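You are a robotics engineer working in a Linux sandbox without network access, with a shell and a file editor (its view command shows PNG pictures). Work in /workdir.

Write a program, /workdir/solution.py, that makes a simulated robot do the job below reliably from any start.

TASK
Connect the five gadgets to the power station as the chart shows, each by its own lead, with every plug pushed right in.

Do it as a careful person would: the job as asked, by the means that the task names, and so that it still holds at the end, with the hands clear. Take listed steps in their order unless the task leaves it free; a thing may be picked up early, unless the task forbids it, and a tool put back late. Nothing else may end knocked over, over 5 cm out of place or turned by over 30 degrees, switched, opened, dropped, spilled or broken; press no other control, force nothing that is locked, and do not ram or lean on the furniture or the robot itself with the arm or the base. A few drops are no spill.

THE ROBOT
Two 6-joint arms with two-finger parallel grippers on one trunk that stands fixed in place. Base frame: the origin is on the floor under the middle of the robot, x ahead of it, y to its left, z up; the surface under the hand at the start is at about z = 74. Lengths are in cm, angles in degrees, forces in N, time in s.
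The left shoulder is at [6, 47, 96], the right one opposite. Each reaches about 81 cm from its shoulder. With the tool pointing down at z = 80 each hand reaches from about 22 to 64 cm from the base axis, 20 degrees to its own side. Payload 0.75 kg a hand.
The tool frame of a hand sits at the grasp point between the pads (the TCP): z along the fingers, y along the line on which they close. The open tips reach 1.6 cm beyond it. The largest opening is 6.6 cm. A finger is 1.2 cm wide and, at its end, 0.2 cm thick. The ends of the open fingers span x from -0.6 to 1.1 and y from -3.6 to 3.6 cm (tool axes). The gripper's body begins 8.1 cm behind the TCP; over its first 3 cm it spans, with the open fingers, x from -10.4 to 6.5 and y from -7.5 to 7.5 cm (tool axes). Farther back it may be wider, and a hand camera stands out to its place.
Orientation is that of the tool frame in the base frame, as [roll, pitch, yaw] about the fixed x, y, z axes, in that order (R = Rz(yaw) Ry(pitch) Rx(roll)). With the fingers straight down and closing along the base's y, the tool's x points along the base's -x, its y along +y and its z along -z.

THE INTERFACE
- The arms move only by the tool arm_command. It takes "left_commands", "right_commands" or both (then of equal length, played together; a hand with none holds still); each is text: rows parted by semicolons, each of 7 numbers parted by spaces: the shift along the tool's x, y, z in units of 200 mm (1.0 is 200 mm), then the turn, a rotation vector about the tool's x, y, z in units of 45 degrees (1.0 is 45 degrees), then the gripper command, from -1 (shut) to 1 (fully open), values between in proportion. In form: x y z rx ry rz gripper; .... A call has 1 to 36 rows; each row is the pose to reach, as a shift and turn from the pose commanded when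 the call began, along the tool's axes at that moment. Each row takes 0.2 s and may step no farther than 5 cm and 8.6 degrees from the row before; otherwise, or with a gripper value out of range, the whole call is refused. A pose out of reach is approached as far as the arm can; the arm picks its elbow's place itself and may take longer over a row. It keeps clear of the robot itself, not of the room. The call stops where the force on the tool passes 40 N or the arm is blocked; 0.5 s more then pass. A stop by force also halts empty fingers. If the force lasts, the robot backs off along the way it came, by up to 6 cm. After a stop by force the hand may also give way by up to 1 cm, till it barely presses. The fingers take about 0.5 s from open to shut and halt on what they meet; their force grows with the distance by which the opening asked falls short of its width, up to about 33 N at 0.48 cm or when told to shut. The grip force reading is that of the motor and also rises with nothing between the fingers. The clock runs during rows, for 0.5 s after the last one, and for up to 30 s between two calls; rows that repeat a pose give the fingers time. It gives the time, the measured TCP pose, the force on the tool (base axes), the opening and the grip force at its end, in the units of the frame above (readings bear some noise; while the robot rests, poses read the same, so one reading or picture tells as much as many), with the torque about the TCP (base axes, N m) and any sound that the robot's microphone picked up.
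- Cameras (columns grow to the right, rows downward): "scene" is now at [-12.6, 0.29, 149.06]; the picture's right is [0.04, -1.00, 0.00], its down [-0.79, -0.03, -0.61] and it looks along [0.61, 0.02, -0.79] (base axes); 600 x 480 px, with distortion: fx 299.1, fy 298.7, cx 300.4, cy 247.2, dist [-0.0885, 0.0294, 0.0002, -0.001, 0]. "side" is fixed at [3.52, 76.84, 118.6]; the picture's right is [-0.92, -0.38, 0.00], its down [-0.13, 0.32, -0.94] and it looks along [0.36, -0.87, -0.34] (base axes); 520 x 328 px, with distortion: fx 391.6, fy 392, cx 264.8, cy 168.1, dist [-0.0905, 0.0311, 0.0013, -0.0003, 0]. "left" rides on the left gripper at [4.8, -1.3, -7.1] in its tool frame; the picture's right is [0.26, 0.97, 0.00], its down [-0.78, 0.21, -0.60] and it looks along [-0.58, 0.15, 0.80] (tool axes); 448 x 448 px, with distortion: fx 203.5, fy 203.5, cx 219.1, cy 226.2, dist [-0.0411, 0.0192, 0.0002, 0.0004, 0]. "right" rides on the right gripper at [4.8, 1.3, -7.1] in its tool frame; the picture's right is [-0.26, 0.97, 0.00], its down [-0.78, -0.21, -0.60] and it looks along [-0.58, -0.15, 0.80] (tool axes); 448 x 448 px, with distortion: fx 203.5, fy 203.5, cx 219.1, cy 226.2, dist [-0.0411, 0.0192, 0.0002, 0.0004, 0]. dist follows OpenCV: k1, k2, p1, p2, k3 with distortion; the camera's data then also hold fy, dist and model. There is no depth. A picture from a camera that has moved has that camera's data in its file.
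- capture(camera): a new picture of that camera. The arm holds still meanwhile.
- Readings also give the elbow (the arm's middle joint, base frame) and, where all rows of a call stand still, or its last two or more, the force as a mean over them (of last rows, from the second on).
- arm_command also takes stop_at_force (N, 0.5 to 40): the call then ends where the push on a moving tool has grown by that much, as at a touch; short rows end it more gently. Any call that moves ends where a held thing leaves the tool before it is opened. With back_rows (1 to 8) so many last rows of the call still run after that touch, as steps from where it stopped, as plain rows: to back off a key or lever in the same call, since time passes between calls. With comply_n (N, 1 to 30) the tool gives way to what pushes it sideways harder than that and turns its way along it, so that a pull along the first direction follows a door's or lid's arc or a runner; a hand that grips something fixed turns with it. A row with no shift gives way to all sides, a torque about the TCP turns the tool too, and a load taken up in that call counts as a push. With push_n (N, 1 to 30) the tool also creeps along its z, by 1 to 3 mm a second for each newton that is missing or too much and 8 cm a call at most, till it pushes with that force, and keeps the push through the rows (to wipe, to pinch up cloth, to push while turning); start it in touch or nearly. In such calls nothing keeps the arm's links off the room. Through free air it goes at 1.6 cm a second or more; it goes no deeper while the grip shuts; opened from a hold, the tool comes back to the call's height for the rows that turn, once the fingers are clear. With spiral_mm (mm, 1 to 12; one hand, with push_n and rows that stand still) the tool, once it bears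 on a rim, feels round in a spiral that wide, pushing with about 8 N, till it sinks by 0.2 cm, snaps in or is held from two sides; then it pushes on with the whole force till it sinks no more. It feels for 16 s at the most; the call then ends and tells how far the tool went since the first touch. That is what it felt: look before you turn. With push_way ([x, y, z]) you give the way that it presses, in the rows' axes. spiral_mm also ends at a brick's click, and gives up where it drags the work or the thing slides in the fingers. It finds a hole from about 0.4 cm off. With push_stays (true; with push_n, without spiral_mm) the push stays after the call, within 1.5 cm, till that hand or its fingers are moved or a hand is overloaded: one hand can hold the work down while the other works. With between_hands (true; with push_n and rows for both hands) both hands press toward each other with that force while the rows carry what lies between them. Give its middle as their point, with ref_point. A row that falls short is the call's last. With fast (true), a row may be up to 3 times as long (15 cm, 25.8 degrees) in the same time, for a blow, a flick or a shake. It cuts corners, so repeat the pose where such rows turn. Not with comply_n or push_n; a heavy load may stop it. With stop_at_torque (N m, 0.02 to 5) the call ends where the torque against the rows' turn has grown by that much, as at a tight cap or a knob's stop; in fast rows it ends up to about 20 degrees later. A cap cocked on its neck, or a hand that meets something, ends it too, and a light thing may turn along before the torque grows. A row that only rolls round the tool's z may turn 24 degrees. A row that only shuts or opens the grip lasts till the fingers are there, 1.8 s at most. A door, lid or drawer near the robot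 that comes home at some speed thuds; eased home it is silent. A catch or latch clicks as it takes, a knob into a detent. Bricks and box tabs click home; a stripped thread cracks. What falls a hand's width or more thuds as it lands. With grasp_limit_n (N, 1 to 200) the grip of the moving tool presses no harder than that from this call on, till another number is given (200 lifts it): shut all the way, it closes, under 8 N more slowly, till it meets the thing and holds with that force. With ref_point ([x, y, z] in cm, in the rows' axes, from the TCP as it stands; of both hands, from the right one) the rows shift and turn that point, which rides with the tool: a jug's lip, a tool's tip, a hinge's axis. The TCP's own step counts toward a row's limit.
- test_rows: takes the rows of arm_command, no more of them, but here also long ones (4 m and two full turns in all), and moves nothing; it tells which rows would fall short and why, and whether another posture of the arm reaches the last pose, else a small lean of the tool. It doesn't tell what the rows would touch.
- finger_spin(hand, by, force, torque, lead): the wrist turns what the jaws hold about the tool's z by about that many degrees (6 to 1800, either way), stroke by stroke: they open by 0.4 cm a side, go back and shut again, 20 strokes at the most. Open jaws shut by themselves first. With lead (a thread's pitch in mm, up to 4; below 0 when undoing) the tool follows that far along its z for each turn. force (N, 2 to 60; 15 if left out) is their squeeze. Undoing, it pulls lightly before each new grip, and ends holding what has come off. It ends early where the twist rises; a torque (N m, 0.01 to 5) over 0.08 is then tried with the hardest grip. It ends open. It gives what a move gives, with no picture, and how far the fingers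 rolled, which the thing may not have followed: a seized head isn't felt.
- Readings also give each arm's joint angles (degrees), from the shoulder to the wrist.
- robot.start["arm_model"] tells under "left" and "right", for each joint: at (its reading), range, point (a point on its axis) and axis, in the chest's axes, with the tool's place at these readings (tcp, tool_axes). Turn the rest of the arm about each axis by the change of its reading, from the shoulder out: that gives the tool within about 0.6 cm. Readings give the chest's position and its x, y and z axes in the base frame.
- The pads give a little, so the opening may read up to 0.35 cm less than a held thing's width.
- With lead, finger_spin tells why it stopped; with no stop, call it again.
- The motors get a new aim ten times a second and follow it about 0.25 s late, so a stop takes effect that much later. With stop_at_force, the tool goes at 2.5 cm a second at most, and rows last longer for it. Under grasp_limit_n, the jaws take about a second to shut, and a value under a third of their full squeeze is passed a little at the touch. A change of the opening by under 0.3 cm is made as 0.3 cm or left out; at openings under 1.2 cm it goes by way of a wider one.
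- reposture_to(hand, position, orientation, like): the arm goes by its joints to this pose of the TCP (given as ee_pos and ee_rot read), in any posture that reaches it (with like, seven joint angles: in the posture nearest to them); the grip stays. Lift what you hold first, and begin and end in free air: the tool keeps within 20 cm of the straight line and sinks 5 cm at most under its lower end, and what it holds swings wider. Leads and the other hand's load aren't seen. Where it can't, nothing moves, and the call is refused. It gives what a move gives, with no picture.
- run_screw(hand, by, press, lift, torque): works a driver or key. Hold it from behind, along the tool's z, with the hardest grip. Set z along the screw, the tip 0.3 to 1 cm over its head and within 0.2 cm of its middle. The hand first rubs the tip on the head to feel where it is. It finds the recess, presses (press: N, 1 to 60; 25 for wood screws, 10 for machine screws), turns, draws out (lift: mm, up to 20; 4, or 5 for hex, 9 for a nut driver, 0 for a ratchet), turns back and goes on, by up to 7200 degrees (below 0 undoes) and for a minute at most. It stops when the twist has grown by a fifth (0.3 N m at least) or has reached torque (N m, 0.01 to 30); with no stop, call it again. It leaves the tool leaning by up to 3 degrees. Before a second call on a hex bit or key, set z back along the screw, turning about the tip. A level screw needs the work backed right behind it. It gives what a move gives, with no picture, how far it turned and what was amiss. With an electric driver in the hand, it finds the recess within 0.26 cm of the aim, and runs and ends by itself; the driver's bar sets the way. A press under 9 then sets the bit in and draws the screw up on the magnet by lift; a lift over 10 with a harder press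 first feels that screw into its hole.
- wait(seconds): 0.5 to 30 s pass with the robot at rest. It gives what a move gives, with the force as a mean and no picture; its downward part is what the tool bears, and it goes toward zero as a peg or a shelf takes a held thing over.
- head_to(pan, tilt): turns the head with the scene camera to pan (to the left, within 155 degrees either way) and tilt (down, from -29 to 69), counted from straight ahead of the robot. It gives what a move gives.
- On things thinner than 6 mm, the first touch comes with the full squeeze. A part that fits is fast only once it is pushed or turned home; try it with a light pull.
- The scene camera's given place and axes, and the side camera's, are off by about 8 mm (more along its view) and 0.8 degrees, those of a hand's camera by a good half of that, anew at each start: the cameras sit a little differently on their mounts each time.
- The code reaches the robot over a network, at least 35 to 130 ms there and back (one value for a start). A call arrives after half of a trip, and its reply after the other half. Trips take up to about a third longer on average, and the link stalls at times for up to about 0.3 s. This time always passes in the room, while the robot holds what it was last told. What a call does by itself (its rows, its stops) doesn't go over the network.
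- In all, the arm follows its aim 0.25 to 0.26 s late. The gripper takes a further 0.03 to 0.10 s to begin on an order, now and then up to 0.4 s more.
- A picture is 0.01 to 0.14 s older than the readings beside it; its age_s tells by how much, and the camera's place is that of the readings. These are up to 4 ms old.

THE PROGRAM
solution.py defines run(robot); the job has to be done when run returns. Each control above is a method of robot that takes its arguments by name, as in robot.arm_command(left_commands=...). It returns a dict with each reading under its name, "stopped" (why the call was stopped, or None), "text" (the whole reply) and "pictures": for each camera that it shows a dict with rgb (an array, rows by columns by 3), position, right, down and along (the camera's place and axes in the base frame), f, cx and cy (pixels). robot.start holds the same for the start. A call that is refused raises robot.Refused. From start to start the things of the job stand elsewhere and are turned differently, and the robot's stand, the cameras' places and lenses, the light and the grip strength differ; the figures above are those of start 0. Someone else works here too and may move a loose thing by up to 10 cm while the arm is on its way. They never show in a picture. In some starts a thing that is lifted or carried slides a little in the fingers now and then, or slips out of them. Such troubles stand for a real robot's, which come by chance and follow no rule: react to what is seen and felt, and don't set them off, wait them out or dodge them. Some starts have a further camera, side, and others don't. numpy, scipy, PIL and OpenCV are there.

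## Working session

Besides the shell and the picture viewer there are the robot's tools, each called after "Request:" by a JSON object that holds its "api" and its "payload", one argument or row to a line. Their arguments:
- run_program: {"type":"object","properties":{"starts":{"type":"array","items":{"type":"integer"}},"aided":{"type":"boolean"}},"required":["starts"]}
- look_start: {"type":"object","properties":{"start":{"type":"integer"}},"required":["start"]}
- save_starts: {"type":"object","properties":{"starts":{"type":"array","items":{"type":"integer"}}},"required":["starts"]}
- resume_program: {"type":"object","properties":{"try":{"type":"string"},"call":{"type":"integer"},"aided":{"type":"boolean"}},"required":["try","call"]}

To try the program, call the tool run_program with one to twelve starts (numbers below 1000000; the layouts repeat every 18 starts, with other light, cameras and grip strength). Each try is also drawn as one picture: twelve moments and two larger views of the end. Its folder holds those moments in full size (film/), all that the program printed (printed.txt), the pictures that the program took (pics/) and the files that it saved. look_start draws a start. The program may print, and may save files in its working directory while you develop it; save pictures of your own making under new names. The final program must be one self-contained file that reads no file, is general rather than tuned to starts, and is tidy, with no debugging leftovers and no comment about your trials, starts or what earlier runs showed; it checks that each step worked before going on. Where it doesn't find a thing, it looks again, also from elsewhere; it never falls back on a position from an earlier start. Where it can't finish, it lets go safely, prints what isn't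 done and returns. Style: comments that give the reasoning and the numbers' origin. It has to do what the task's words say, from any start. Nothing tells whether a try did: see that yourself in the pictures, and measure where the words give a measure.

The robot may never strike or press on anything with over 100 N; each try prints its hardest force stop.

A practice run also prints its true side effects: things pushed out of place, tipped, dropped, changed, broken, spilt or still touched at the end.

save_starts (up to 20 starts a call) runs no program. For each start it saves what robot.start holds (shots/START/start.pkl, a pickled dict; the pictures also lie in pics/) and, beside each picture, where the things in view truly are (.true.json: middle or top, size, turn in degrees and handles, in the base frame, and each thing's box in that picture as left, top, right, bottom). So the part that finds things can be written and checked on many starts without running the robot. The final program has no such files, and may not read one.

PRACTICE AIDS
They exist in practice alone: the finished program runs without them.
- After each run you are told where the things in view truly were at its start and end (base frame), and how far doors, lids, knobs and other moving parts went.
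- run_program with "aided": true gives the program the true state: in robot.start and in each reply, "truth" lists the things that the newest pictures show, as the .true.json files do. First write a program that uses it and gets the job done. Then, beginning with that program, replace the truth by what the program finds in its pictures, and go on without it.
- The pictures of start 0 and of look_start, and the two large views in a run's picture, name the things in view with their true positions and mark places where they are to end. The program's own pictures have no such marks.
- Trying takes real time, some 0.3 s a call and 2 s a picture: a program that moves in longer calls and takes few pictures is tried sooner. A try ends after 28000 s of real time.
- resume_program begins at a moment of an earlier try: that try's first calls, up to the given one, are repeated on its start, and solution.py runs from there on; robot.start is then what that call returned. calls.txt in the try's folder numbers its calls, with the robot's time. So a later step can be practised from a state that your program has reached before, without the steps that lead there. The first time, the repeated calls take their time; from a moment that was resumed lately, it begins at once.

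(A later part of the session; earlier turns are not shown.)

```bash
cd /workdir && cat src/d_arm.py src/e_plugs.py src/f_plug.py src/f2_chart.py
```

```text
# ------------------------------------------------------------------ the arms

JOINTS = [0, 1, 3, 4, 5, 6]     # the third reading is no joint
# Joint stiffness in N m per radian, from how far the tool trails its command under load.
STIFFNESS = np.array([170, 220, 260, 100, 155, 40.0])
# What is fitted for an arm, with its likely size: six joint zero errors (degrees), a shift
# of the shoulder, and a shift of the finger model on the wrist.
ERROR_MEAN = np.r_[np.zeros(9), 0.14, 0, 0.2]
ERROR_SIGMA = np.r_[np.full(6, 3.0), 1.5, 1.5, 1.0, 0.08, 0.08, 0.08]
# Upper arm and forearm add up to 60.6 cm; a nearly straight arm steers poorly.
LONGEST_REACH = 58.5
# The robot keeps upright fingertips beyond this x, as it reads them, and so its hand off its
# body; tilted ones must stay out by a third of the wrist's setback more (from test_rows).
NEAREST_X = 24.8
CARRY_HEIGHT = 8.5              # of the TCP: the fingertips then pass over plugs that are in
TILTS = np.arange(0, 38)        # beyond these, the hand's camera would come near the board


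class Arm:
    """One arm, with the calibration that turns its readings into true poses."""

    def __init__(self, job, side):
        start = job.robot.start
        self.job, self.side, self.sign = job, side, 1 if side == 'left' else -1
        self.model = start['arm_model'][side]
        self.chest = pose(squared_up(np.array(start['chest axes']).T), start['chest position'])
        self.shoulder = apply(self.chest, self.model['point'][1])
        self.errors = ERROR_MEAN.copy()
        self.take_readings(start)
        self.command, self.opening = self.reading, FULL_OPENING
        self.given_mount = self.mount = inv(self.reading) @ camera_pose(start['pictures'][side])
        self.parked = False
        self.plug = self.held = None    # what it holds, and that plug's pose in the tool's frame

    def take_readings(self, reply):
        def read(name):
            return np.array(reply[f'{self.side}_{name}'], float)

        axes = Rotation.from_euler('xyz', read('ee_rot'), degrees=True).as_matrix()
        self.reading = pose(axes, read('ee_pos'))
        self.angles = read('joint angles')[JOINTS]
        self.gap = float(read('finger_gap'))

    # -- kinematics, in the base frame

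    def chain(self, angles):
        """The tool's pose, and each joint's axis and a point on it."""
        T, axes, points = self.chest, [], []
        for k, angle in zip(JOINTS, angles):
            axis, point = unit(self.model['axis'][k]), np.array(self.model['point'][k])
            axes.append(T[:3, :3] @ axis)
            points.append(apply(T, point))
            R = about(axis, angle - self.model['at'][k])
            T = T @ pose(R, point - R @ point)
        tool = pose(squared_up(np.array(self.model['tool_axes']).T), self.model['tcp'])
        return T @ tool, np.array(axes), np.array(points)

    def jacobian(self, angles):
        """The tool's pose, and its step for one degree of each joint."""
        T, axes, points = self.chain(angles)
        return T, np.radians(np.c_[np.cross(axes, T[:3, 3] - points), axes].T)

    def angles_for(self, target):
        angles, scale = self.angles.copy(), np.array([1, 1, 1, 20, 20, 20])
        for _ in range(25):
            T, J = self.jacobian(angles)
            J *= scale[:, None]
            change = np.linalg.solve(J.T @ J + 1e-4 * np.eye(6), J.T @ (step_to(T, target) * scale))
            angles += change / max(1, norm(change) / 20)
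            if norm(change) < 0.05:
                break
        return angles

    def correction(self, angles, errors):
        return at(*errors[6:9]) @ self.chain(angles + errors[:6])[0] @ inv(self.chain(angles)[0])

    def truly(self, reading, angles, errors=None):
        errors = self.errors if errors is None else errors
        return self.correction(angles, errors) @ reading @ at(*errors[9:])

    def give(self, point, force):
        """The step by which a command has to lead for the arm to press so at a tool point."""
        T, axes, points = self.chain(self.angles)
        levers = np.cross(axes, apply(T, point) - points) / 100
        R = self.job.board[:3, :3]
        bend = levers @ (R @ force) / STIFFNESS
        return np.r_[bend @ np.cross(axes, T[:3, 3] - points) @ R, bend @ axes @ R]

    # -- poses in the board's frame

    def tool(self):
        return inv(self.job.board) @ self.truly(self.reading, self.angles)

    def reading_for(self, target):
        wanted = reading = self.job.board @ target @ at(*-self.errors[9:])
        for _ in range(2):
            reading = inv(self.correction(self.angles_for(reading), self.errors)) @ wanted
        return reading

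    def to_shoulder(self, wrists):
        return apply(inv(self.job.board), self.shoulder + self.errors[6:9]) - wrists

    def within_reach(self, target, reach=LONGEST_REACH - 2):
        """The target, drawn level towards the shoulder as far as it has to be."""
        way = self.to_shoulder(apply(target, WRIST))
        return at(*max(norm(way) - reach, 0) * unit(way * (1, 1, 0))) @ target

    def strain(self, places, margin=0.0):
        """The cost of having the fingertips at each place (x, y, z, yaw) with each of TILTS.

        Tilting draws the wrist back and so adds reach, but the pads then cover less of a plug.
        """
        x, y, z, yaw = np.moveaxis(np.asarray(places, float)[..., None], -2, 0)
        length, yaw, tilt = norm(FINGERTIP - WRIST), np.radians(yaw), np.radians(TILTS)
        back = length * np.sin(tilt)
        wrists = np.stack([x - back * np.cos(yaw), y - back * np.sin(yaw),
                           z + length * np.cos(tilt)], -1)
        out = -self.to_shoulder(wrists)
        nearest = NEAREST_X - self.reading_for(pose(hand_axes(15), -10 * X))[0, 3] - 10
        spare = np.minimum(LONGEST_REACH - np.linalg.norm(out, axis=-1),
                           x - 0.35 * back * np.cos(yaw) - nearest) - margin
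        # The last joint ends at 175 degrees; tilting adds up to 25 to this estimate of it.
        twist = np.degrees(np.abs(yaw - np.arctan2(out[..., 1], out[..., 0])))
        cost = np.abs(TILTS - 15) / 15 + np.maximum(3 - spare, 0) ** 2 / 4
        return np.where((spare < 0) | (twist > 150) | (np.abs(yaw) > 3), np.inf, cost)

    # -- moving

    def send(self, commands, opening=None, pace=3.0, rest=1, **options):
        """Plays a path of commanded poses. Tells whether it ran to its end."""
        self.opening = self.opening if opening is None else opening
        grip = np.clip(2 * self.opening / FULL_OPENING - 1, -1, 1)
        path, last = [], self.command
        for command in commands:
            step = step_to(last, command)
            count = int(max(norm(step[:3]) / pace, np.degrees(norm(step[3:])) / 7)) + 1
            path += [moved(last, step * (k + 1) / count) for k in range(count)]
            last = command
        path += [last] * rest
        self.parked = False
        for first in range(0, len(path), 36):
            part = path[first:first + 36]
            rows = [step_to(np.eye(4), inv(self.command) @ T) for T in part]
            text = ';'.join(' '.join(f'{v:.5f}' for v in (*r[:3] / 20, *r[3:] * 4 / np.pi, grip))
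                            for r in rows)
            reply = self.job.call('arm_command', **{f'{self.side}_commands': text}, **options)
            self.take_readings(reply)
            self.command = part[-1]
            if reply['stopped'] or 'out of reach' in reply['text']:
                short = step_to(self.reading, self.command)
                self.command = self.reading     # the robot goes on from where the tool got to
                if reply['stopped'] or norm(short[:3]) > 3 or norm(short[3:]) > 0.1:
                    return False
        return True

    def move(self, *targets, **how):
        """Goes through true poses in free air; the tool may come to rest 1 cm off."""
        if not self.send([self.reading_for(T) for T in targets], **how):
            raise Setback(f'the {self.side} arm was stopped on its way')

    def stepped(self, command, step):
        """A command with a step added that is given in the board's axes."""
        R = self.job.board[:3, :3]
        return moved(command, np.r_[R @ step[:3], R @ step[3:]])

    def shift(self, step, **how):
        return self.send([self.stepped(self.command, step)], **how)

    def nudge(self, target, gain=1.0):
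        """Moves on by what is still missing, which takes out sag and friction.

        Friction holds the shoulder till its command has turned back by over 2 degrees, or 2 cm
        at the tool. So fine moves go down or outward, which both lower the upper arm, and what
        would raise it is left to the other joints, at the price of a slight tilt.
        """
        step = step_to(self.tool(), target) * gain
        J = np.kron(np.eye(2), self.job.board[:3, :3].T) @ self.jacobian(self.angles)[1]
        if np.linalg.solve(J, step)[1] * J[2, 1] > 0:
            J, weight = np.delete(J, 1, 1), np.array([1, 1, 1, 6, 6, 6])
            step = J @ np.linalg.lstsq(J * weight[:, None], step * weight, rcond=None)[0]
        if not self.shift(step):
            raise Setback(f'the {self.side} arm met something')
        self.job.note('nudge', step_to(self.tool(), target) * (1, 1, 1, 57, 57, 57))

    def reach(self, target, within=0.15):
        for _ in range(4):
            self.nudge(target)
            if norm(step_to(self.tool(), target)[:3]) < within:
                break

    def toe_height(self):
        return apply(self.tool(), TOES)[:, 2].min()

    def set_opening(self, opening, **options):
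        self.send([], opening, rest=3, **options)

    def touch_down(self):
        """Presses the fingertips on the board with 9 N. Returns the height that this reads as."""
        down = by(0, 0, -max(self.toe_height(), 0.3)) + self.give(FINGERTIP, -9 * Z)
        if not self.shift(down, pace=0.4, rest=3):
            raise Setback(f'the {self.side} hand met something on the board')
        return self.toe_height()

    def raised(self, tool):
        return self.within_reach(at(0, 0, max(CARRY_HEIGHT - tool[2, 3], 0)) @ tool, LONGEST_REACH)

    def rise(self):
        """Up to carrying height with the fingers as they are: opening would sweep plugs aside."""
        if self.job.board is not None and self.tool()[2, 3] < CARRY_HEIGHT - 2.5:
            self.send([self.reading_for(self.raised(at(-0.5, 0, 0) @ self.tool()))], pace=2)

    def park(self):
        """Out to its own side, clear of the other arm and of the head's view."""
        if not self.parked:
            self.rise()
            place = pose(hand_axes(0), (28, 40 * self.sign, 98))
            self.parked = self.send([place], FULL_OPENING, pace=4)

    # -- seeing

    def look(self):
        view = self.job.picture(self.side)
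        view.reading, view.angles, view.gap = view.given @ inv(self.given_mount), self.angles, self.gap
        self.place_view(view)
        return view

    def place_view(self, view):
        view.tool = inv(self.job.board) @ self.truly(view.reading, view.angles)
        view.camera = view.tool @ self.mount
        self.hide_fingers(view, (1, -1))

    def hide_fingers(self, view, sides):
        view.hidden[:] = 0
        for hull, side in itertools.product(FINGER_HULLS, sides):
            view.hide(apply(inv(self.mount), (hull + view.gap / 2 * Y) * (1, side, 1)), 2)

    def fit_mount(self, views):
        """Finds the camera's true place on the hand from the outline of the fingers."""
        fingers, cov = np.eye(4), spread(0.55, 0.35, lever=-self.given_mount[:3, 3])
        for k, view in enumerate(views):
            view.camera = self.given_mount
            view.hidden[:] = 0
            model = lambda eye, gap=view.gap: finger_edges(gap)
            found = view.fit(model, fingers, cov) if k else view.search(model, fingers, cov, 12000)
            if found.share < 0.6:
                return False
            fingers, cov = found.pose, found.cov
        self.mount = inv(fingers) @ self.given_mount
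        return True

    def fit_errors(self, views):
        """Fits the errors to the cameras' poses that the board's edges gave.

        Returns each view's misfit in units of what the model leaves, 0.08 cm and 0.3 degrees.
        """
        scale = np.r_[np.full(3, 1 / 0.08), np.full(3, 1 / np.radians(0.3))]

        def misfits(errors):
            return np.array([step_to(self.truly(v.reading, v.angles, errors) @ self.mount,
                                     self.job.board @ v.measured) * scale for v in views])

        def residuals(errors):
            miss = misfits(errors)
            size = np.linalg.norm(miss, axis=1, keepdims=True)
            soft = miss / (1 + (size / 3) ** 2) ** 0.3      # one wrong view must not rule
            return np.r_[soft.ravel(), (errors - ERROR_MEAN) / ERROR_SIGMA]

        self.errors = least_squares(residuals, self.errors, x_scale=ERROR_SIGMA, max_nfev=20).x
        return np.linalg.norm(misfits(self.errors), axis=1)


# ------------------------------------------------------------- finding plugs

# (log R/G, log B/G) of each lead less that of the board's wood. Taken against the wood,
# these hardly change with the light or a camera's colour cast.
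HUES = {'red': (0.87, 0.27), 'yellow': (-0.01, -0.9), 'purple': (0.16, 1.08),
        'black': (-0.2, 0.39), 'white': (-0.2, 0.39)}


def ramp(value, zero, one):
    return np.clip((value - zero) / (one - zero), 0, 1)


def on_board(points, margin=0.0):
    return np.all(np.abs(points[..., :2]) < np.array(BOARD_HALF) - margin, -1)


class Colours:
    """How much each pixel of a view looks like each lead, from 0 to 1."""

    def __init__(self, view, kit):
        self.view = view
        height, width = view.hidden.shape
        uv = np.stack(np.meshgrid(np.arange(width), np.arange(height)), -1).astype(np.float32)
        lens = np.array([[view.focal[0], 0, view.centre[0]], [0, view.focal[1], view.centre[1]],
                         [0, 0, 1]])
        xy = cv2.undistortPoints(uv.reshape(-1, 1, 2), lens, view.distortion).reshape(-1, 2)
        rays, eye = np.c_[xy, np.ones(len(xy))] @ view.camera[:3, :3].T, view.camera[:3, 3]
        ground = eye + rays * (eye[2] / np.maximum(-rays[:, 2:], 1e-3))
        free = (on_board(ground, -14) & (ground[:, 0] < 13) & ~kit.hides(eye, ground, 0.4)
                & (view.hidden.ravel() == 0))
        self.ground, self.free = ground.reshape(height, width, 3), free.reshape(height, width)
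        wood = self.free & on_board(self.ground, 0.3)
        log = np.log(cv2.GaussianBlur(view.rgb.astype(np.float32), (0, 0), 0.7) + 6)
        hue = log[..., ::2] - log[..., 1:2]
        self.hue = hue - (np.median(hue[wood], 0) if wood.sum() > 500 else (0.22, -0.4))
        # Black and white differ in brightness alone: against their surroundings, black is
        # about 1.1 darker in log G and white 0.35 brighter. The grey table has their hue.
        grey = np.clip(40 * log[..., 1], 0, 255).astype(np.uint8)
< truncated lines 310-351 >
... by each of shifts, matches: colour inside, none outside."""
    view, image = colours.view, colours.of(colour)
    eye = apply(inv(T), view.camera[:3, 3])
    edges = placed(plug_edges(kind, colour, eye, False), T)
    gap = max(0.13, 1.1 * norm(eye) / view.focal[0])        # just over a pixel
    cord = apply(T, np.outer([-1.6, -2.0, -2.4, -2.8], X))
    core = apply(T, np.outer([-0.8, -0.3, 0.3, 0.8], X))

    def mean(points):
        return sample(image, view.pixels(points + shifts[:, None])).mean(1)

    border = mean(edges[:, :3] + gap * edges[:, 6:9]) - mean(edges[:, :3] - gap * edges[:, 6:9])
    return 0.7 * border + 0.15 * mean(cord) + 0.15 * mean(core)


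class Sighting:
    def __init__(self, kind, found, score):
        self.kind, self.pose, self.score = kind, found, score


def lying_spread(T, shift, yaw):
    """A plug lies flat, give or take a cord under it."""
    return spread((shift, shift, 0.06), (4, 2, yaw), axes=about(Z, heading(T)))


def sight(colours, colour, kind, on_edge, T):
    """Fits a plug that lies about at T, and scores it from 0 to 1."""
    view = colours.view
    reach = max(0.25 * view.focal[0] / norm((T - view.camera)[:3, 3]), 2)
    found = view.fit(lambda eye: plug_edges(kind, colour, eye), T, lying_spread(T, 0.3, 10), (reach, 2, 2))
    score = 0.7 * likeness(colours, colour, kind, found.pose)[0] + 0.3 * found.share
    # Plugs are rarely on edge; shadows on the grey table can pass for black or white.
    score -= 0.05 * on_edge + 0.2 * (colour in ('black', 'white') and not on_board(T[:3, 3]))
    return Sighting(kind, found.pose, score)


def spot_plugs(colours, colour, kinds, middle, half):
    """For each thick patch of the colour within half of middle, what it may be, best first."""
    view, per_cm = colours.view, 10
    above, cells = colours.from_above(colours.of(colour), middle, half, per_cm)
    patch = (cv2.GaussianBlur(above, (0, 0), 1) > 0.45).astype(np.uint8)
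    thickness = cv2.GaussianBlur(cv2.distanceTransform(patch, cv2.DIST_L2, 5), (0, 0), 2) / per_cm
    # What is much thicker than a plug is the table, the floor or the robot's trunk.
    thickness *= cv2.distanceTransform((thickness < 1.3).astype(np.uint8), cv2.DIST_L2, 5) > 3 * per_cm
    thickness *= thickness > 0.28       # a cord is 0.175 to either side, a plug at least 0.4
    thickness += (thickness > 0) & on_board(cells)      # these are tried first
    patches = []
    for _ in range(6):
        k = np.unravel_index(np.argmax(thickness), thickness.shape)
        if not thickness[k]:
            break
        place = cells[k]
        thickness[np.linalg.norm(cells - place, axis=-1) < 1.4] = 0
        grid = np.arange(-1, 1.01, 0.167)
        shifts = np.array(list(itertools.product(grid, grid, [0])))
        turned = [(likeness(colours, colour, kinds[0], lying(kinds[0], *place[:2], yaw), shifts)
                   .max(), yaw) for yaw in range(-180, 180, 15)]
        sightings = []
        for kind, on_edge in itertools.product(kinds, (False, True)):
            if on_edge and kind == 'barrel':
                continue
            tried = []
            for _, yaw in sorted(turned, reverse=True)[:4]:
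                T = lying(kind, *place[:2], yaw, on_edge)
                scores = likeness(colours, colour, kind, T, shifts)
                tried.append((scores.max(), at(*shifts[np.argmax(scores)]) @ T))
            T = max(tried, key=lambda t: t[0])[1]
            ways = [sight(colours, colour, kind, on_edge, pose(about(Z, back) @ T[:3, :3], T[:3, 3]))
                    for back in (0, 180)]
            sightings.append(max(ways, key=lambda s: s.score))
        patches.append(sorted(sightings, key=lambda s: -s.score))
    patches.sort(key=lambda p: -p[0].score)
    return [p for k, p in enumerate(patches)
            if all(norm(p[0].pose[:3, 3] - q[0].pose[:3, 3]) > 1 for q in patches[:k])]




def match(plugs, patches, least, doubt):
    """Pairs a lead's plugs with patches: each plug with its sighting, if it has one.

    The kinds look much alike, so a sighting may score by doubt less than its patch's best.
    One that is 10 cm or more from the plug's last place loses as much.
    """
    best = [[next(s for s in patch if s.kind == plug.kind) for patch in patches] for plug in plugs]
    gain = np.zeros((len(plugs), len(patches)))
    for i, k in np.ndindex(*gain.shape):
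        seen, last = best[i][k], plugs[i].pose
        far = 0 if last is None else min(norm((seen.pose - last)[:2, 3]) / 10, 1)
        if seen.score > max(least + far * doubt / 2, patches[k][0].score - doubt):
            gain[i, k] = seen.score - far * doubt
    return [(plugs[i], best[i][k]) for i, k in zip(*linear_sum_assignment(-gain)) if gain[i, k]]



def room_map(view, kit, per_cm=4):
    """A function that tells how far places on the board are from cords, plugs and edges.

    From the head a cord is one pixel wide and too pale for its hue to tell, so anything counts
    that stands out from its surroundings by more than the wood's grain does.
    """
    around = np.log(cv2.medianBlur(np.ascontiguousarray(view.rgb), 7).astype(np.float32) + 20)
    change = view.log - cv2.GaussianBlur(around, (0, 0), 0.7)
    marks = np.linalg.norm(change - 0.82 * change.mean(2, keepdims=True), axis=2)
    xs, ys = (np.arange(-half, half, 1 / per_cm) for half in BOARD_HALF)
    cells = np.stack(np.meshgrid(xs, ys, [0.3], indexing='ij'), -1)[:, :, 0]
    uv = view.pixels(cells)
    busy = ((sample(marks, uv) > 0.045) & on_board(cells, 2)) | ~view.shows(uv)
    busy |= kit.hides(view.camera[:3, 3], cells.reshape(-1, 3), 0).reshape(busy.shape)
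    room = cv2.distanceTransform((~busy).astype(np.uint8), cv2.DIST_L2, 5) / per_cm
    return lambda points: sample(room, (points[..., ::-1] + BOARD_HALF[::-1]) * per_cm)

# Points along a plug and the first of its cord, which other cords have to keep off.
SPINE = np.array([-2.4, -1.2, 0, 1.2, 2.2])
EASY_SPAN = 34              # ends of a cord that lie farther apart than this pull at each other
LOOP_MARGIN = 2.5           # by how much a cord's true course may differ from cord_course
FINGER_PLAY = 0.6           # between an open finger and a plug: four times the arm's scatter


class Plug:
    def __init__(self, colour, housing, port=3):
        self.colour, self.kind, self.housing, self.port = colour, housing.kind, housing, port
        self.name = f'{colour} {"wide" if self.kind == "wide" else "small"} plug'
        (self.width, self.height, _), self.nose, self.held_gap = PLUGS[self.kind]
        self.tip = (BODY_LENGTH / 2 + self.nose[0]) * X
        self.finger_room = (0.9, self.width / 2 + FINGER_PLAY + 0.4)    # half length and width
        self.pose = None        # where it was last seen
        self.state = 'loose'    # or 'in' once it has snapped, then 'checked' or 'doubtful'
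        self.mate = None        # the lead's other end
        self.setbacks = self.carried = self.set_aside = self.dragged = self.tipped = 0
        self.pushed_again = 0
        self.laid = []          # the places to which it has been carried

    @property
    def socket(self):
        return self.housing.pose @ at(*self.housing.mouth(self.port))

    @property
    def home(self):
        return self.socket @ at(-BODY_LENGTH / 2, 0, 0)

    @property
    def place(self):
        """Its pose for planning, whether or not it has been found."""
        return self.home if self.pose is None else self.pose

    def edges(self, with_nose=True):
        return lambda eye: plug_edges(self.kind, self.colour, eye, with_nose)

    def socket_edges(self, eye):
        """Its housing's edges in its socket's frame."""
        mouth = self.housing.mouth(self.port)
        return placed(self.housing.edges(eye + mouth), at(*-mouth))

    def hide_in(self, view, place, margin=2):
        """Masks the plug at that place, with the first of its cord."""
        relative = inv(view.camera) @ place
        for middle, size in ((0 * X, (BODY_LENGTH, self.width, self.height)),
                             (self.tip - self.nose[0] / 2 * X, self.nose[:3]),
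                             (-2 * X, (1.6, 0.6, 0.6))):
            corners = apply(relative, box_corners(middle, size))
            if corners[:, 2].min() > 1:
                view.hide(corners, margin)


def tail(place):
    return apply(place, -(BODY_LENGTH / 2 + SLEEVE_LENGTH) * X)[:2]


def cord_course(a, b):
    """Roughly where a cord comes to lie between plugs at poses a and b.

    It is stiff enough to spread into a parabola that bulges towards the robot.
    """
    a, b = tail(a), tail(b)
    t = np.linspace(0, 1, 60)[:, None]
    for depth in np.arange(20, 0, -0.5):
        course = a + (b - a) * t - 4 * depth * t * (1 - t) * (1, 0)
        if np.linalg.norm(np.diff(course, axis=0), axis=1).sum() < CORD_LENGTH:
            break
    return course


def outside(course, points):
    """How far points lie outside the loop that a cord forms with the housings; inside is < 0."""
    loop = np.vstack([(20, course[0, 1]), course, (20, course[-1, 1])]).astype(np.float32)
    return -np.array([cv2.pointPolygonTest(loop, tuple(map(float, p[:2])), True) for p in points])


def loop(plug):
    """The course of the plug's cord once both its ends are in."""
    return cord_course(plug.home, plug.mate.home)


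def under(course, plug, loose):
    """The loose plugs of other leads that the plug's cord would cover or come close to on that
    course. One that has been set aside already is not moved again for a near thing."""
    return [p for p in loose if p.colour != plug.colour
            and outside(course, [p.pose[:2, 3]])[0] < LOOP_MARGIN - 1.3 * p.set_aside]


def shut_in(plug, loose):
    """Those under the plug's loop that belong outside it."""
    return [p for p in under(loop(plug), plug, loose) if outside(loop(plug), [tail(p.home)])[0] > 0]


def lead_order(waiting):
    """A plug of each lead, in the order in which to finish the leads.

    A plug that is carried out of another lead's loop hooks that cord and pulls it out of its
    socket. So a loop's place is cleared first, and the lead goes first that needs the least of it.
    """
    order, lying_about = [], waiting
    while waiting:
        first = min(waiting, key=lambda p: (len(shut_in(p, lying_about)), p.mate.state == 'loose',
                                            -p.carried))
        cleared = under(loop(first), first, lying_about)
        waiting = [p for p in waiting if p.colour != first.colour]
        lying_about = [p for p in lying_about if p in waiting and p not in cleared]
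        order.append(first)
    return order


def side_of(plug):
    """1 if it lies to the left of its mate, else -1."""
    return np.sign(plug.pose[1, 3] - plug.mate.place[1, 3])


def lead_on(plug):
    """How far its socket is on its own side of its mate; below 0 the ends have to change sides."""
    return (plug.socket[1, 3] - plug.mate.place[1, 3]) * side_of(plug)


def span(plug):
    return norm(tail(plug.home) - tail(plug.mate.place))


def cords_near(colours, plug):
    """Points at which cords show within 6 cm of a lying plug, in that plug's frame."""
    view, per_cm = colours.view, 5
    hidden = view.hidden.copy()
    plug.hide_in(view, plug.pose, 4)
    others, cells = colours.from_above(colours.all_but(plug.colour), plug.pose[:2, 3], 6, per_cm)
    own, _ = colours.from_above(colours.of(plug.colour), plug.pose[:2, 3], 6, per_cm)
    view.hidden = hidden
    local = apply(inv(level(plug.pose)), cells)[..., :2]
    own *= np.abs(local[..., 1]) > -0.6 - 0.6 * local[..., 0]    # not the cord that leaves it
    marks = np.maximum(others, own) > 0.5
    # The plug's own shadow can pass for black, but only in specks under 2 cm long.
    _, labels, boxes, _ = cv2.connectedComponentsWithStats(cv2.dilate(np.uint8(marks), None))
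    return local[marks & (np.hypot(boxes[:, 2] - 2, boxes[:, 3] - 2) > 2 * per_cm)[labels]]


def clearance(cords, middle, half):
    """How far the cords keep outside a rectangle in the plug's frame; below 0 they enter it."""
    return np.max(np.abs(cords - middle) - half, axis=1).min(initial=2.0)


def level(place, height=0.0):
    return pose(about(Z, heading(place)), (*place[:2, 3], height))


# ----------------------------------------------------------------- the chart

# The card leans back by 30 degrees behind the board. In its frame x points into it, y left
# and z up along it from its foot. Each row, from port 1 down, holds a dark box with the
# port's number, a bar in the lead's colour and a box in the gadget's colour.
CARD_SIZE = (41.4, 31.2)
ROWS = 26.2 - 3.3 * np.arange(5)
PORT_BOX, BAR, GADGET_BOX = (19.6, 12.5), (11.0, -0.8), (-2.2, -19.3)       # from y, to y
BAR_BELOW = 0.75
# Log R, G, B of the inks less those of the paper, as the head's camera sees them.
LEAD_INKS = {'red': (-.33, -.75, -.75), 'yellow': (-.1, -.2, -.58), 'black': (-.9, -.9, -.9),
             'white': (0, 0, 0), 'purple': (-.48, -.6, -.32)}
GADGET_INKS = {'fan': (-.5, -.22, -.36), 'speaker': (-.86, -.56, -.21), 'battery': (-.48, -.45, -.39),
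               'night light': (-.07, -.3, -.2), 'clock': (-.06, -.37, -.78)}


def chart_edges(eye):
    width, height = CARD_SIZE
    edges = [line((0, s * width / 2, 12), (0, s * width / 2, height - 1), -s * Y, LIGHT, 10)
             for s in (1, -1)]
    edges.append(line((0, 1 - width / 2, height), (0, width / 2 - 1, height), -Z, LIGHT, 20))
    for z, (left, right) in itertools.product(ROWS, (PORT_BOX, GADGET_BOX)):
        edges.append(rectangle(np.array([0, (left + right) / 2, z]), (left - right) / 2 * Y,
                               1.3 * Z, -LIGHT, 3))
    return np.vstack(edges)


def read_chart(view):
    """The lead and the gadget of ports 1 to 5, or None if the picture leaves any doubt."""
    card = view.search(chart_edges, pose(about(Y, 30), (24, 0, -BOARD_THICKNESS)),
                       spread((3, 7, 0.3), (0.3, 1, 6)), 40000, 12, (4, 3, 2, 2))
    if card.share < 0.5:
        return None

    def colour(span, z):
        points = np.linspace((0, span[0], z), (0, span[1], z), 40)
        return np.median(sample(view.log, view.pixels(apply(card.pose, points))), 0)

    def names(inks, span, offsets):
        paper = colour(span, ROWS[-1] - 6)
        seen = [np.mean([colour(span, z + dz) for dz in offsets], 0) - paper for z in ROWS]
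        ranked = []
        for order in itertools.permutations(inks):
            miss = np.array([inks[name] for name in order]) - seen
            # Blur and shadows change the brightness far more than the hue.
            ranked.append((norm(miss - 0.7 * miss.mean(1, keepdims=True)), order))
        (best, order), (second, _) = sorted(ranked)[:2]
        return order if best < 0.8 * second else None

    leads, gadgets = names(LEAD_INKS, BAR, [-BAR_BELOW]), names(GADGET_INKS, GADGET_BOX, (0.8, -0.8))
    return list(zip(leads, gadgets)) if leads and gadgets else None
```

```bash
cd /workdir && cat src/g_job.py src/h_find.py src/i_grip.py
```

```text
# ------------------------------------------------------------------- the job

HEAD_POSES = ((0, 50), (-12, 42), (12, 46))     # pan and tilt; the others are for a second look
MOST_STEPS, MOST_SETBACKS = 60, 8               # an untroubled job takes about 17 steps
GRIP_BEHIND = 0.25          # fingertips behind the body's middle leave its front in view


class Grasp:
    """A way to take a plug: the arm, its tilt, and whether it comes from the nose's end."""

    def __init__(self, arm, tilt, backwards=False):
        self.arm, self.tilt, self.backwards = arm, tilt, backwards

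    def pose(self, place, height=0.0, along=-GRIP_BEHIND):
        """The tool's pose with its fingertips on either side of a plug at place, and so high."""
        axes = hand_axes(self.tilt, heading(place) + 180 * self.backwards)
        x, y, _ = apply(level(place), along * X) - axes @ FINGERTIP
        return pose(axes, (x, y, height - np.min(TOES @ axes[2])))


def footing(place, height=0.0):
    """The fingertips' x, y, z and yaw at a plug that lies at place."""
    return np.array([*place[:2, 3], height, heading(place)])


def turned_back(footings, backwards):
    yaw = (footings[..., 3:] + 180 * backwards + 180) % 360 - 180
    return np.concatenate([footings[..., :3], yaw], -1)


class Job:
    def __init__(self, robot):
        self.robot, self.kit = robot, Kit()
        self.board = None       # the board's pose in the base frame
        self.drift = spread(0, 0)       # how far it may have slid since it was last seen
        self.head_error = None
        self.arms = [Arm(self, 'left'), Arm(self, 'right')]
        self.plugs = []
        self.room = None        # see room_map
        self.snaps = self.pops = 0      # a plug snaps as it goes home, and pops as it leaves

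    def other(self, arm):
        return self.arms[arm is self.arms[0]]

    def call(self, control, **arguments):
        reply = getattr(self.robot, control)(**arguments)
        heard = ' '.join(row for row in reply['text'].splitlines() if row.startswith('heard'))
        self.snaps += heard.count('snap')
        self.pops += heard.count('pop')
        return reply

    def picture(self, camera):
        return View(self.call('capture', camera=camera)['pictures'][camera])

    def note(self, *a, **k): pass  #D

    # -- finding the board and calibrating the arms on it

    def overview(self, head_poses=HEAD_POSES):
        """A picture from the head, with its camera placed by the board's edges."""
        for arm in self.arms:
            arm.park()
        height = TABLE_Z + BOARD_THICKNESS
        for pan, tilt in head_poses:
            self.call('head_to', pan=pan, tilt=tilt)
            view = self.picture('scene')
            found = None
            if self.board is not None:
                found = view.search(self.kit.edges, self.head_error @ self.board,
                                    spread(0.5, 0.4), 500, 1, (4, 3, 2))
            if found is None or found.share < 0.5:
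                # The board may lie anywhere between the hands' reaches of 22 and 64 cm.
                found = view.search(self.kit.edges, at(41, 0, height),
                                    spread((7, 8, 0.6), (0.7, 0.7, 6)), 40000, 6)
            self.note('overview', found.agreeing, found.visible)
            if found.share > 0.4:
                break
        else:
            raise Setback('the board with the station is not to be seen')
        view.camera = inv(found.pose) @ view.given
        seen = level(found.pose if self.board is None else inv(self.head_error) @ found.pose, height)
        if self.board is None:
            self.board, self.head_error = seen, found.pose @ inv(seen)
        elif norm(step_to(self.board, seen) * (1, 1, 0, 0, 0, 30)) > 0.7:
            self.note('board moved', step_to(self.board, seen))
            self.board, self.drift = seen, spread((0.3, 0.3, 0), (0, 0, 0.5))
        for housing in self.kit.housings:
            self.follow(view, housing)
        return view

    def follow(self, view, housing):
        """Finds a housing anew if it has left its place, as it does when its lead is pulled."""
        there = view.fit(housing.edges, housing.pose, spread((0.15, 0.15, 0.05), 0.3))
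        self.note('housing', housing.name, there.agreeing, there.visible)
        if there.share < 0.75:
            found = view.search(housing.edges, housing.pose, spread((3, 1.5, 0.05), (0.3, 0.3, 8)))
            if found.share > max(there.share + 0.2, 0.6):
                housing.pose = level(found.pose)
                self.note('housing moved', housing.name, housing.pose[:2, 3], heading(housing.pose))

    def measure_camera(self, view, shift, degrees, far_off=True):
        """Finds a hand camera's pose from the board; the errors turn about the wrist."""
        cov = spread(shift, degrees, lever=-apply(view.tool, WRIST))
        found = (view.search if far_off else view.fit)(self.kit.edges, np.eye(4), cov)
        view.measured = inv(found.pose) @ view.camera
        return found

    def calibrate(self, arm):
        """The readings are 2 to 6 degrees off, and a socket allows 0.1 cm; the camera, which
        sees both the fingers and the housings, closes that gap."""
        self.other(arm).park()
        for x, y in ((-9, 22), (-4, 16), (-12, 28)):
            arm.move(pose(hand_axes(0), (x, y * arm.sign, 11)), opening=FULL_OPENING, pace=4)
            pair = [arm.look()]
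            arm.set_opening(4.3)
            if arm.fit_mount(pair + [arm.look()]):
                break
        else:
            raise Setback(f'the {arm.side} camera does not show its fingers clearly')
        views, good = [], []
        # x, y, z, tilt and yaw: high up at first, then spread over where the hand will work.
        for x, y, z, tilt, yaw in ((-5, 22, 14, 12, 0), (-4, 10, 11, 22, -8), (-2, 3, 7, 30, 0),
                                   (-8, 14, 7, 25, 25), (2, 19, 5.5, 15, 0), (1, 29, 6, 20, -12),
                                   (-6, 26, 9, 28, -30), (-1, 9, 6, 16, 0)):
            target = pose(hand_axes(tilt, yaw * arm.sign), (x, y * arm.sign, z))
            arm.move(arm.within_reach(target), opening=FULL_OPENING)
            view = arm.look()
            views.append(view)
            found = self.measure_camera(view, *((0.4, 1.2) if len(good) > 1 else (0.8, 3.0)))
            if found.share > 0.4 and found.agreeing > 50:
                good.append(view)
                arm.fit_errors(good)
        good = []
        for view in views:      # once more, now that the guesses are close
            arm.place_view(view)
            if self.measure_camera(view, 0.2, 0.6, far_off=False).share > 0.4:
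                good.append(view)
        if len(good) < 4 or np.sum(arm.fit_errors(good) < 5) < 4:
            raise Setback(f'the {arm.side} arm could not be calibrated')
        for view in good:
            arm.place_view(view)
            view.camera = view.measured
        return good

    def look(self, arm):
        """A hand picture, used first to follow the board, which creeps under hard pushes."""
        view = arm.look()
        self.hide_plugged(view)
        self.drift = self.drift + spread((0.02, 0.02, 0), (0, 0, 0.02))
        cov = self.drift + spread(0.06, 0.25, lever=-view.camera[:3, 3])
        if self.drift[0, 0] > 0.15 ** 2:
            found = view.search(self.kit.edges, np.eye(4), cov, 1000, 2, (5, 3, 2))
        else:
            found = view.fit(self.kit.edges, np.eye(4), cov)
        self.note('board', found.agreeing, found.visible, step_to(np.eye(4), found.pose) * (1, 1, 1, 57, 57, 57))
        if found.agreeing > 40 and found.share > 0.35:
            gain = self.drift @ np.linalg.inv(cov)
            step = gain @ step_to(np.eye(4), found.pose)
            self.board = self.board @ moved(np.eye(4), step * (1, 1, 0, 0, 0, 1))
            self.drift = self.drift - gain @ (cov - found.cov) @ gain.T
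        arm.place_view(view)
        return view

    def hide_plugged(self, view):
        for plug in self.plugs:
            if plug.state != 'loose':
                plug.hide_in(view, plug.home, 3)


    # -- finding plugs

    def survey(self):
        """Rough places of the loose plugs from the head. Returns all likely ones by colour."""
        view = self.overview()
        to_camera = inv(view.camera)
        trunk = box_corners(np.array([TRUNK_SHADOW - 10, 0, self.board[2, 3]]), (20, 100, 0))
        view.hide(apply(to_camera @ inv(self.board), trunk), 0)
        for arm in self.arms:
            view.hide(apply(to_camera @ arm.tool(), np.vstack([PALM, box_corners(Z, (2, 8, 2))])), 4)
        self.room = room_map(view, self.kit)
        self.hide_plugged(view)
        colours, places = Colours(view, self.kit), {}
        for colour in LEADS:
            loose = [p for p in self.plugs if p.colour == colour and p.state == 'loose']
            if not loose:
                continue
            patches = spot_plugs(colours, colour, [p.kind for p in loose], (-5, 0), 45)
            places[colour] = [p[0].pose[:2, 3] for p in patches if p[0].score > 0.35]
            for plug, sighting in match(loose, patches, 0.45, 0.3):
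                if plug.pose is None or norm((sighting.pose - plug.pose)[:2, 3]) > 1.5:
                    plug.pose = sighting.pose
        self.note('survey', view=view)
        return places

    def look_at(self, place):
        """Holds the fingertips of the arm that reaches best 7 cm over a place, and looks."""
        over = at(min(place[0], 2), place[1], 0)

        def trouble(choice):
            arm, target = choice
            return max(norm(arm.to_shoulder(apply(target, WRIST))), LONGEST_REACH - 3) + arm.parked / 2

        arm, target = min(((arm, Grasp(arm, tilt).pose(over, 7, 0)) for tilt in (15, 25)
                           for arm in self.arms), key=trouble)
        self.travel(arm, arm.within_reach(target), opening=FULL_OPENING)
        return self.look(arm)

    def spot(self, view, plug, middle, half):
        """Looks for the plug around middle, noting its mate too if that shows."""
        self.hide_plugged(view)
        colours = Colours(view, self.kit)
        ends = [p for p in (plug, plug.mate) if p.state == 'loose']
        patches = spot_plugs(colours, plug.colour, [p.kind for p in ends], middle, half)
        for patch in patches: self.note('patch', [(s.kind, round(float(s.score), 2)) for s in patch], patch[0].pose[:3, 3], heading(patch[0].pose))  #D
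        # A plug in the open scores 0.8 or more; one that cords hide in part scores less.
        found = dict(match(ends, patches, max(0.6 - 0.07 * plug.setbacks, 0.45), 0.15))
        for end, sighting in found.items():
            if end is plug or sighting.score > 0.7:
                end.pose = sighting.pose
        self.note('spot', view=view, plug=plug)
        return colours if plug in found else None

    def find(self, plug):
        """Looks where the plug was, then where the head sees its colour, then everywhere."""
        def places():
            if plug.pose is not None:
                yield plug.pose[:2, 3]
            yield from self.survey()[plug.colour]
            yield from itertools.product((0, -11), (30, 15, 0, -15, -30))

        looked = []
        for place in places():
            while all(norm(np.subtract(place, p)) > 3 for p in looked):
                looked.append(place)
                if self.spot(self.look_at(place), plug, place, 10):
                    if norm(plug.pose[:2, 3] - place) <= 3:
                        return
                    place = plug.pose[:2, 3]    # from aside, a raised cord can pass for a plug
        plug.pose = None
        raise Setback(f'the {plug.name} is not to be seen')

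    # -- taking and leaving a plug

    def travel(self, arm, target, **how):
        """Up, across and down, keeping short of the housings."""
        self.other(arm).park()
        arm.rise()
        way = [arm.raised(T) for T in ([target] if arm.parked else [arm.tool(), target])]
        if len(way) == 2 and abs(way[0][1, 3] - way[1][1, 3]) > 4:
            way[1:1] = [at(min(2 - T[0, 3], 0), 0, 0) @ T for T in way]
        yaws = [np.degrees(np.arctan2(-T[0, 1], T[1, 1])) for T in (arm.tool(), target)]
        if abs(yaws[0] - yaws[1]) > 150:        # the last joint must turn by way of its middle
            middle = len(way) // 2
            way.insert(middle, arm.within_reach(pose(hand_axes(0, np.mean(yaws)), way[middle][:3, 3])))
        arm.move(*way, target, **how)

    def hover(self, grasp, plug):
        """Looks at the plug from just above it. Returns the cords that lie near it."""
        before = plug.pose
        self.travel(grasp.arm, grasp.pose(plug.pose, 4.5), opening=FULL_OPENING)
        colours = self.spot(self.look(grasp.arm), plug, plug.pose[:2, 3], 3)
        if not colours or abs(heading(inv(level(before)) @ level(plug.pose))) > 25:
            raise Setback(f'the {plug.name} no longer lies as it did')
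        return cords_near(colours, plug)

    def straddle(self, grasp, plug, along=-GRIP_BEHIND, low=0.2):
        """Lowers the open fingers round the plug, to about low over the board."""
        arm = grasp.arm
        arm.move(grasp.pose(plug.pose, 3, along), opening=plug.width + 2 * FINGER_PLAY)
        arm.nudge(grasp.pose(plug.pose, 2, along))
        view = arm.look()
        found = view.fit(plug.edges(), plug.pose, lying_spread(plug.pose, 0.15, 3))
        self.note('low', found.agreeing, found.visible, step_to(plug.pose, found.pose) * (1, 1, 1, 57, 57, 57), view=view, plug=plug)
        if found.share < 0.25:
            raise Setback(f'the {plug.name} no longer lies as it did')
        plug.pose = found.pose
        for height in (1.3, low + 0.4, low, low, low - 0.1):
            arm.nudge(grasp.pose(plug.pose, height, along))
            if arm.toe_height() < low + 0.1:
                break

    def grip(self, grasp, plug):
        """Takes the plug by its sides, level and with its underside even with the fingertips.

        A picture can tell neither its pitch nor its height well enough, and its cord may
        hold it tilted. So it is first held lightly, and pressed flat as the fingers slide down.
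        """
        arm = grasp.arm
        self.straddle(grasp, plug)
        above = arm.toe_height()  #D
        arm.set_opening(0, grasp_limit_n=3)
        light = arm.gap  #D
        if arm.gap > plug.width + 0.07:
            # Its cord has rolled it, and the pads hold it across two corners. From higher up
            # they meet only the upper one, and push the plug flat.
            arm.set_opening(plug.width + 2 * FINGER_PLAY)
            self.straddle(grasp, plug, low=0.6)
            arm.set_opening(0, grasp_limit_n=3)
            self.note('regrip', plug.name, light, arm.gap, arm.toe_height())
        floor = arm.touch_down()
        # A cord that is pinched with the plug shows far more in the light grip than in the hard.
        if arm.gap > plug.width + 0.1:
            raise Setback(f'the fingers do not close squarely on the {plug.name}')
        arm.set_opening(0, grasp_limit_n=200)
        self.note('grip', above, floor, arm.toe_height(), light, arm.gap)
        tool = arm.tool()
        middle = apply(tool, apply(inv(tool), plug.pose[:3, 3]) * (1, 0, 1))
        across = -tool[:3, 1] if grasp.backwards else tool[:3, 1]
        ahead = unit(np.cross(across, Z))
        lies = pose(np.c_[ahead, across, np.cross(ahead, across)],
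                    (*middle[:2], floor + plug.height / 2))
        # The pads read 0.1 cm less than they hold.
        if plug.kind != 'barrel' and abs(arm.gap + 0.1 - plug.height) < 0.1:
            self.tip_over(grasp, plug)
            raise Setback(f'the {plug.name} stood on its edge')
        if abs(arm.gap - plug.held_gap) > 0.08:
            raise Setback(f'the fingers closed to {arm.gap:.2f} cm on the {plug.name}')
        arm.plug, arm.held = plug, inv(tool) @ lies

    def tip_over(self, grasp, plug):
        """Lets go of a plug with the hand rolled by 40 degrees; it topples from 32 on.

        This is done well short of the housings, and the other way if its cord turns it back.
        """
        arm, (x, y, _) = grasp.arm, plug.pose[:3, 3]
        place = pose(about(Z, np.clip(heading(plug.pose), -20, 20)), (min(x, -5), y, 0))
        lean = np.sign(place[:3, 1] @ arm.to_shoulder(place[:3, 3])) * (-1) ** plug.tipped
        plug.tipped += 1
        upright = Grasp(arm, min(grasp.tilt, 15), grasp.backwards).pose(place)
        axes = about(place[:3, 0], -40 * lean) @ upright[:3, :3]
        target = arm.within_reach(pose(axes, place[:3, 3] + 1.5 * Z - axes @ FINGERTIP))
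        self.travel(arm, at(0, 0, 2) @ target, pace=2)
        arm.reach(target)
        arm.set_opening(2.4)
        arm.shift(by(*-5 * axes[:, 2]), pace=1)

    def drag(self, grasp, plug, cords):
        """Draws a plug 3.5 cm away from the cords at it, by its freest part, be that the sleeve."""
        arm, start = grasp.arm, level(plug.pose)

        def gain(shift):
            target = grasp.pose(start @ at(*shift), 0.6)
            reachable = norm(arm.to_shoulder(apply(target, WRIST))) < LONGEST_REACH + 1
            return 10 * (reachable and self.kit.clear_of(target, 4)) + np.mean(
                [clearance(cords, share * shift[:2], (1.8, plug.width / 2)) for share in (.3, .6, 1)])

        shift = max((about(Z, a) @ (3.5 * X) for a in range(0, 360, 20)), key=gain)
        along = max((-2, -0.8, 0.5), key=lambda x: clearance(cords, (x, 0), plug.finger_room))
        self.note('drag', plug.name, along, shift)
        self.straddle(grasp, plug, along)
        arm.set_opening(0, grasp_limit_n=12)
        arm.shift(by(*start[:3, :3] @ shift + 0.4 * Z), pace=1)
        arm.set_opening(plug.width + 2 * FINGER_PLAY, grasp_limit_n=200)
        plug.pose = start @ at(*shift) @ inv(start) @ plug.pose

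    def pick(self, grasp, plug):
        """A cord that got between the fingers would be carried off and pulled from its socket."""
        cords = self.hover(grasp, plug)
        free = clearance(cords, (-GRIP_BEHIND, 0), plug.finger_room)
        self.note('cords', plug.name, free)
        if free < 0 and plug.dragged < 3:
            plug.dragged += 1
            self.drag(grasp, plug, cords)
            raise Setback(f'a cord lay against the {plug.name}')
        self.grip(grasp, plug)
        grasp.arm.rise()

    def see_held(self, arm, view, along, with_nose=True):
        """Refines the held plug's place along the fingers, and makes sure it has not slid."""
        plug = arm.plug
        if abs(arm.gap - plug.held_gap) > 0.15:
            raise Setback(f'the {plug.name} slipped in the fingers')
        guess = view.tool @ arm.held
        arm.hide_fingers(view, [-arm.sign])     # the other finger is behind the plug
        rear = box_corners(np.array([-1.9, 0, -0.2]), (1.4, plug.width, plug.height - 0.4))
        view.hide(apply(inv(view.camera) @ guess, rear), 4, 0)
        model, axes = plug.edges(with_nose), guess[:3, :3]
        found = view.fit(model, guess, spread((along, 0.03, 0.01), (0.3, 0.3, 0.6), axes=axes))
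        # The pads set it sideways better than the picture can tell.
        arm.held = arm.held @ at((inv(guess) @ found.pose)[0, 3], 0, 0)
        # Left free, the fit of a plug that sits well wanders by few pixels or gains few edges.
        free = view.search(model, found.pose, spread((0.4, 0.03, 0.3), (0.5, 8, 0.6), axes=axes),
                           2000, 3, (4, 3, 2))
        ends = [view.pixels(apply(f.pose, [plug.tip, -plug.tip])) for f in (found, free)]
        self.note('held', found.agreeing, free.agreeing, found.visible, np.abs(ends[0] - ends[1]).max(), step_to(guess, found.pose) * (1, 1, 1, 57, 57, 57), view=view, plug=plug, held=arm.held)
        if (np.abs(ends[0] - ends[1]).max() > 7
                and free.agreeing >= found.agreeing + min(12, 0.7 * found.agreeing)):
            arm.held = inv(view.tool) @ free.pose
            # Taking it anew is surer than trusting the picture for how it now sits.
            if plug.setbacks < 3:
                raise Setback(f'the {plug.name} slid in the fingers')

    def put_down(self, arm, place):
        def tool_for(height):
            return level(place, height + arm.plug.height / 2) @ inv(arm.held)

        self.travel(arm, tool_for(2.5), pace=2)
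        for height in (1, 0.15):
            arm.nudge(tool_for(height))
        self.release(arm)

    def release(self, arm):
        plug = arm.plug
        plug.pose = arm.tool() @ arm.held
        arm.plug = arm.held = None
        arm.set_opening(plug.width + 1.3)
        arm.rise()
```

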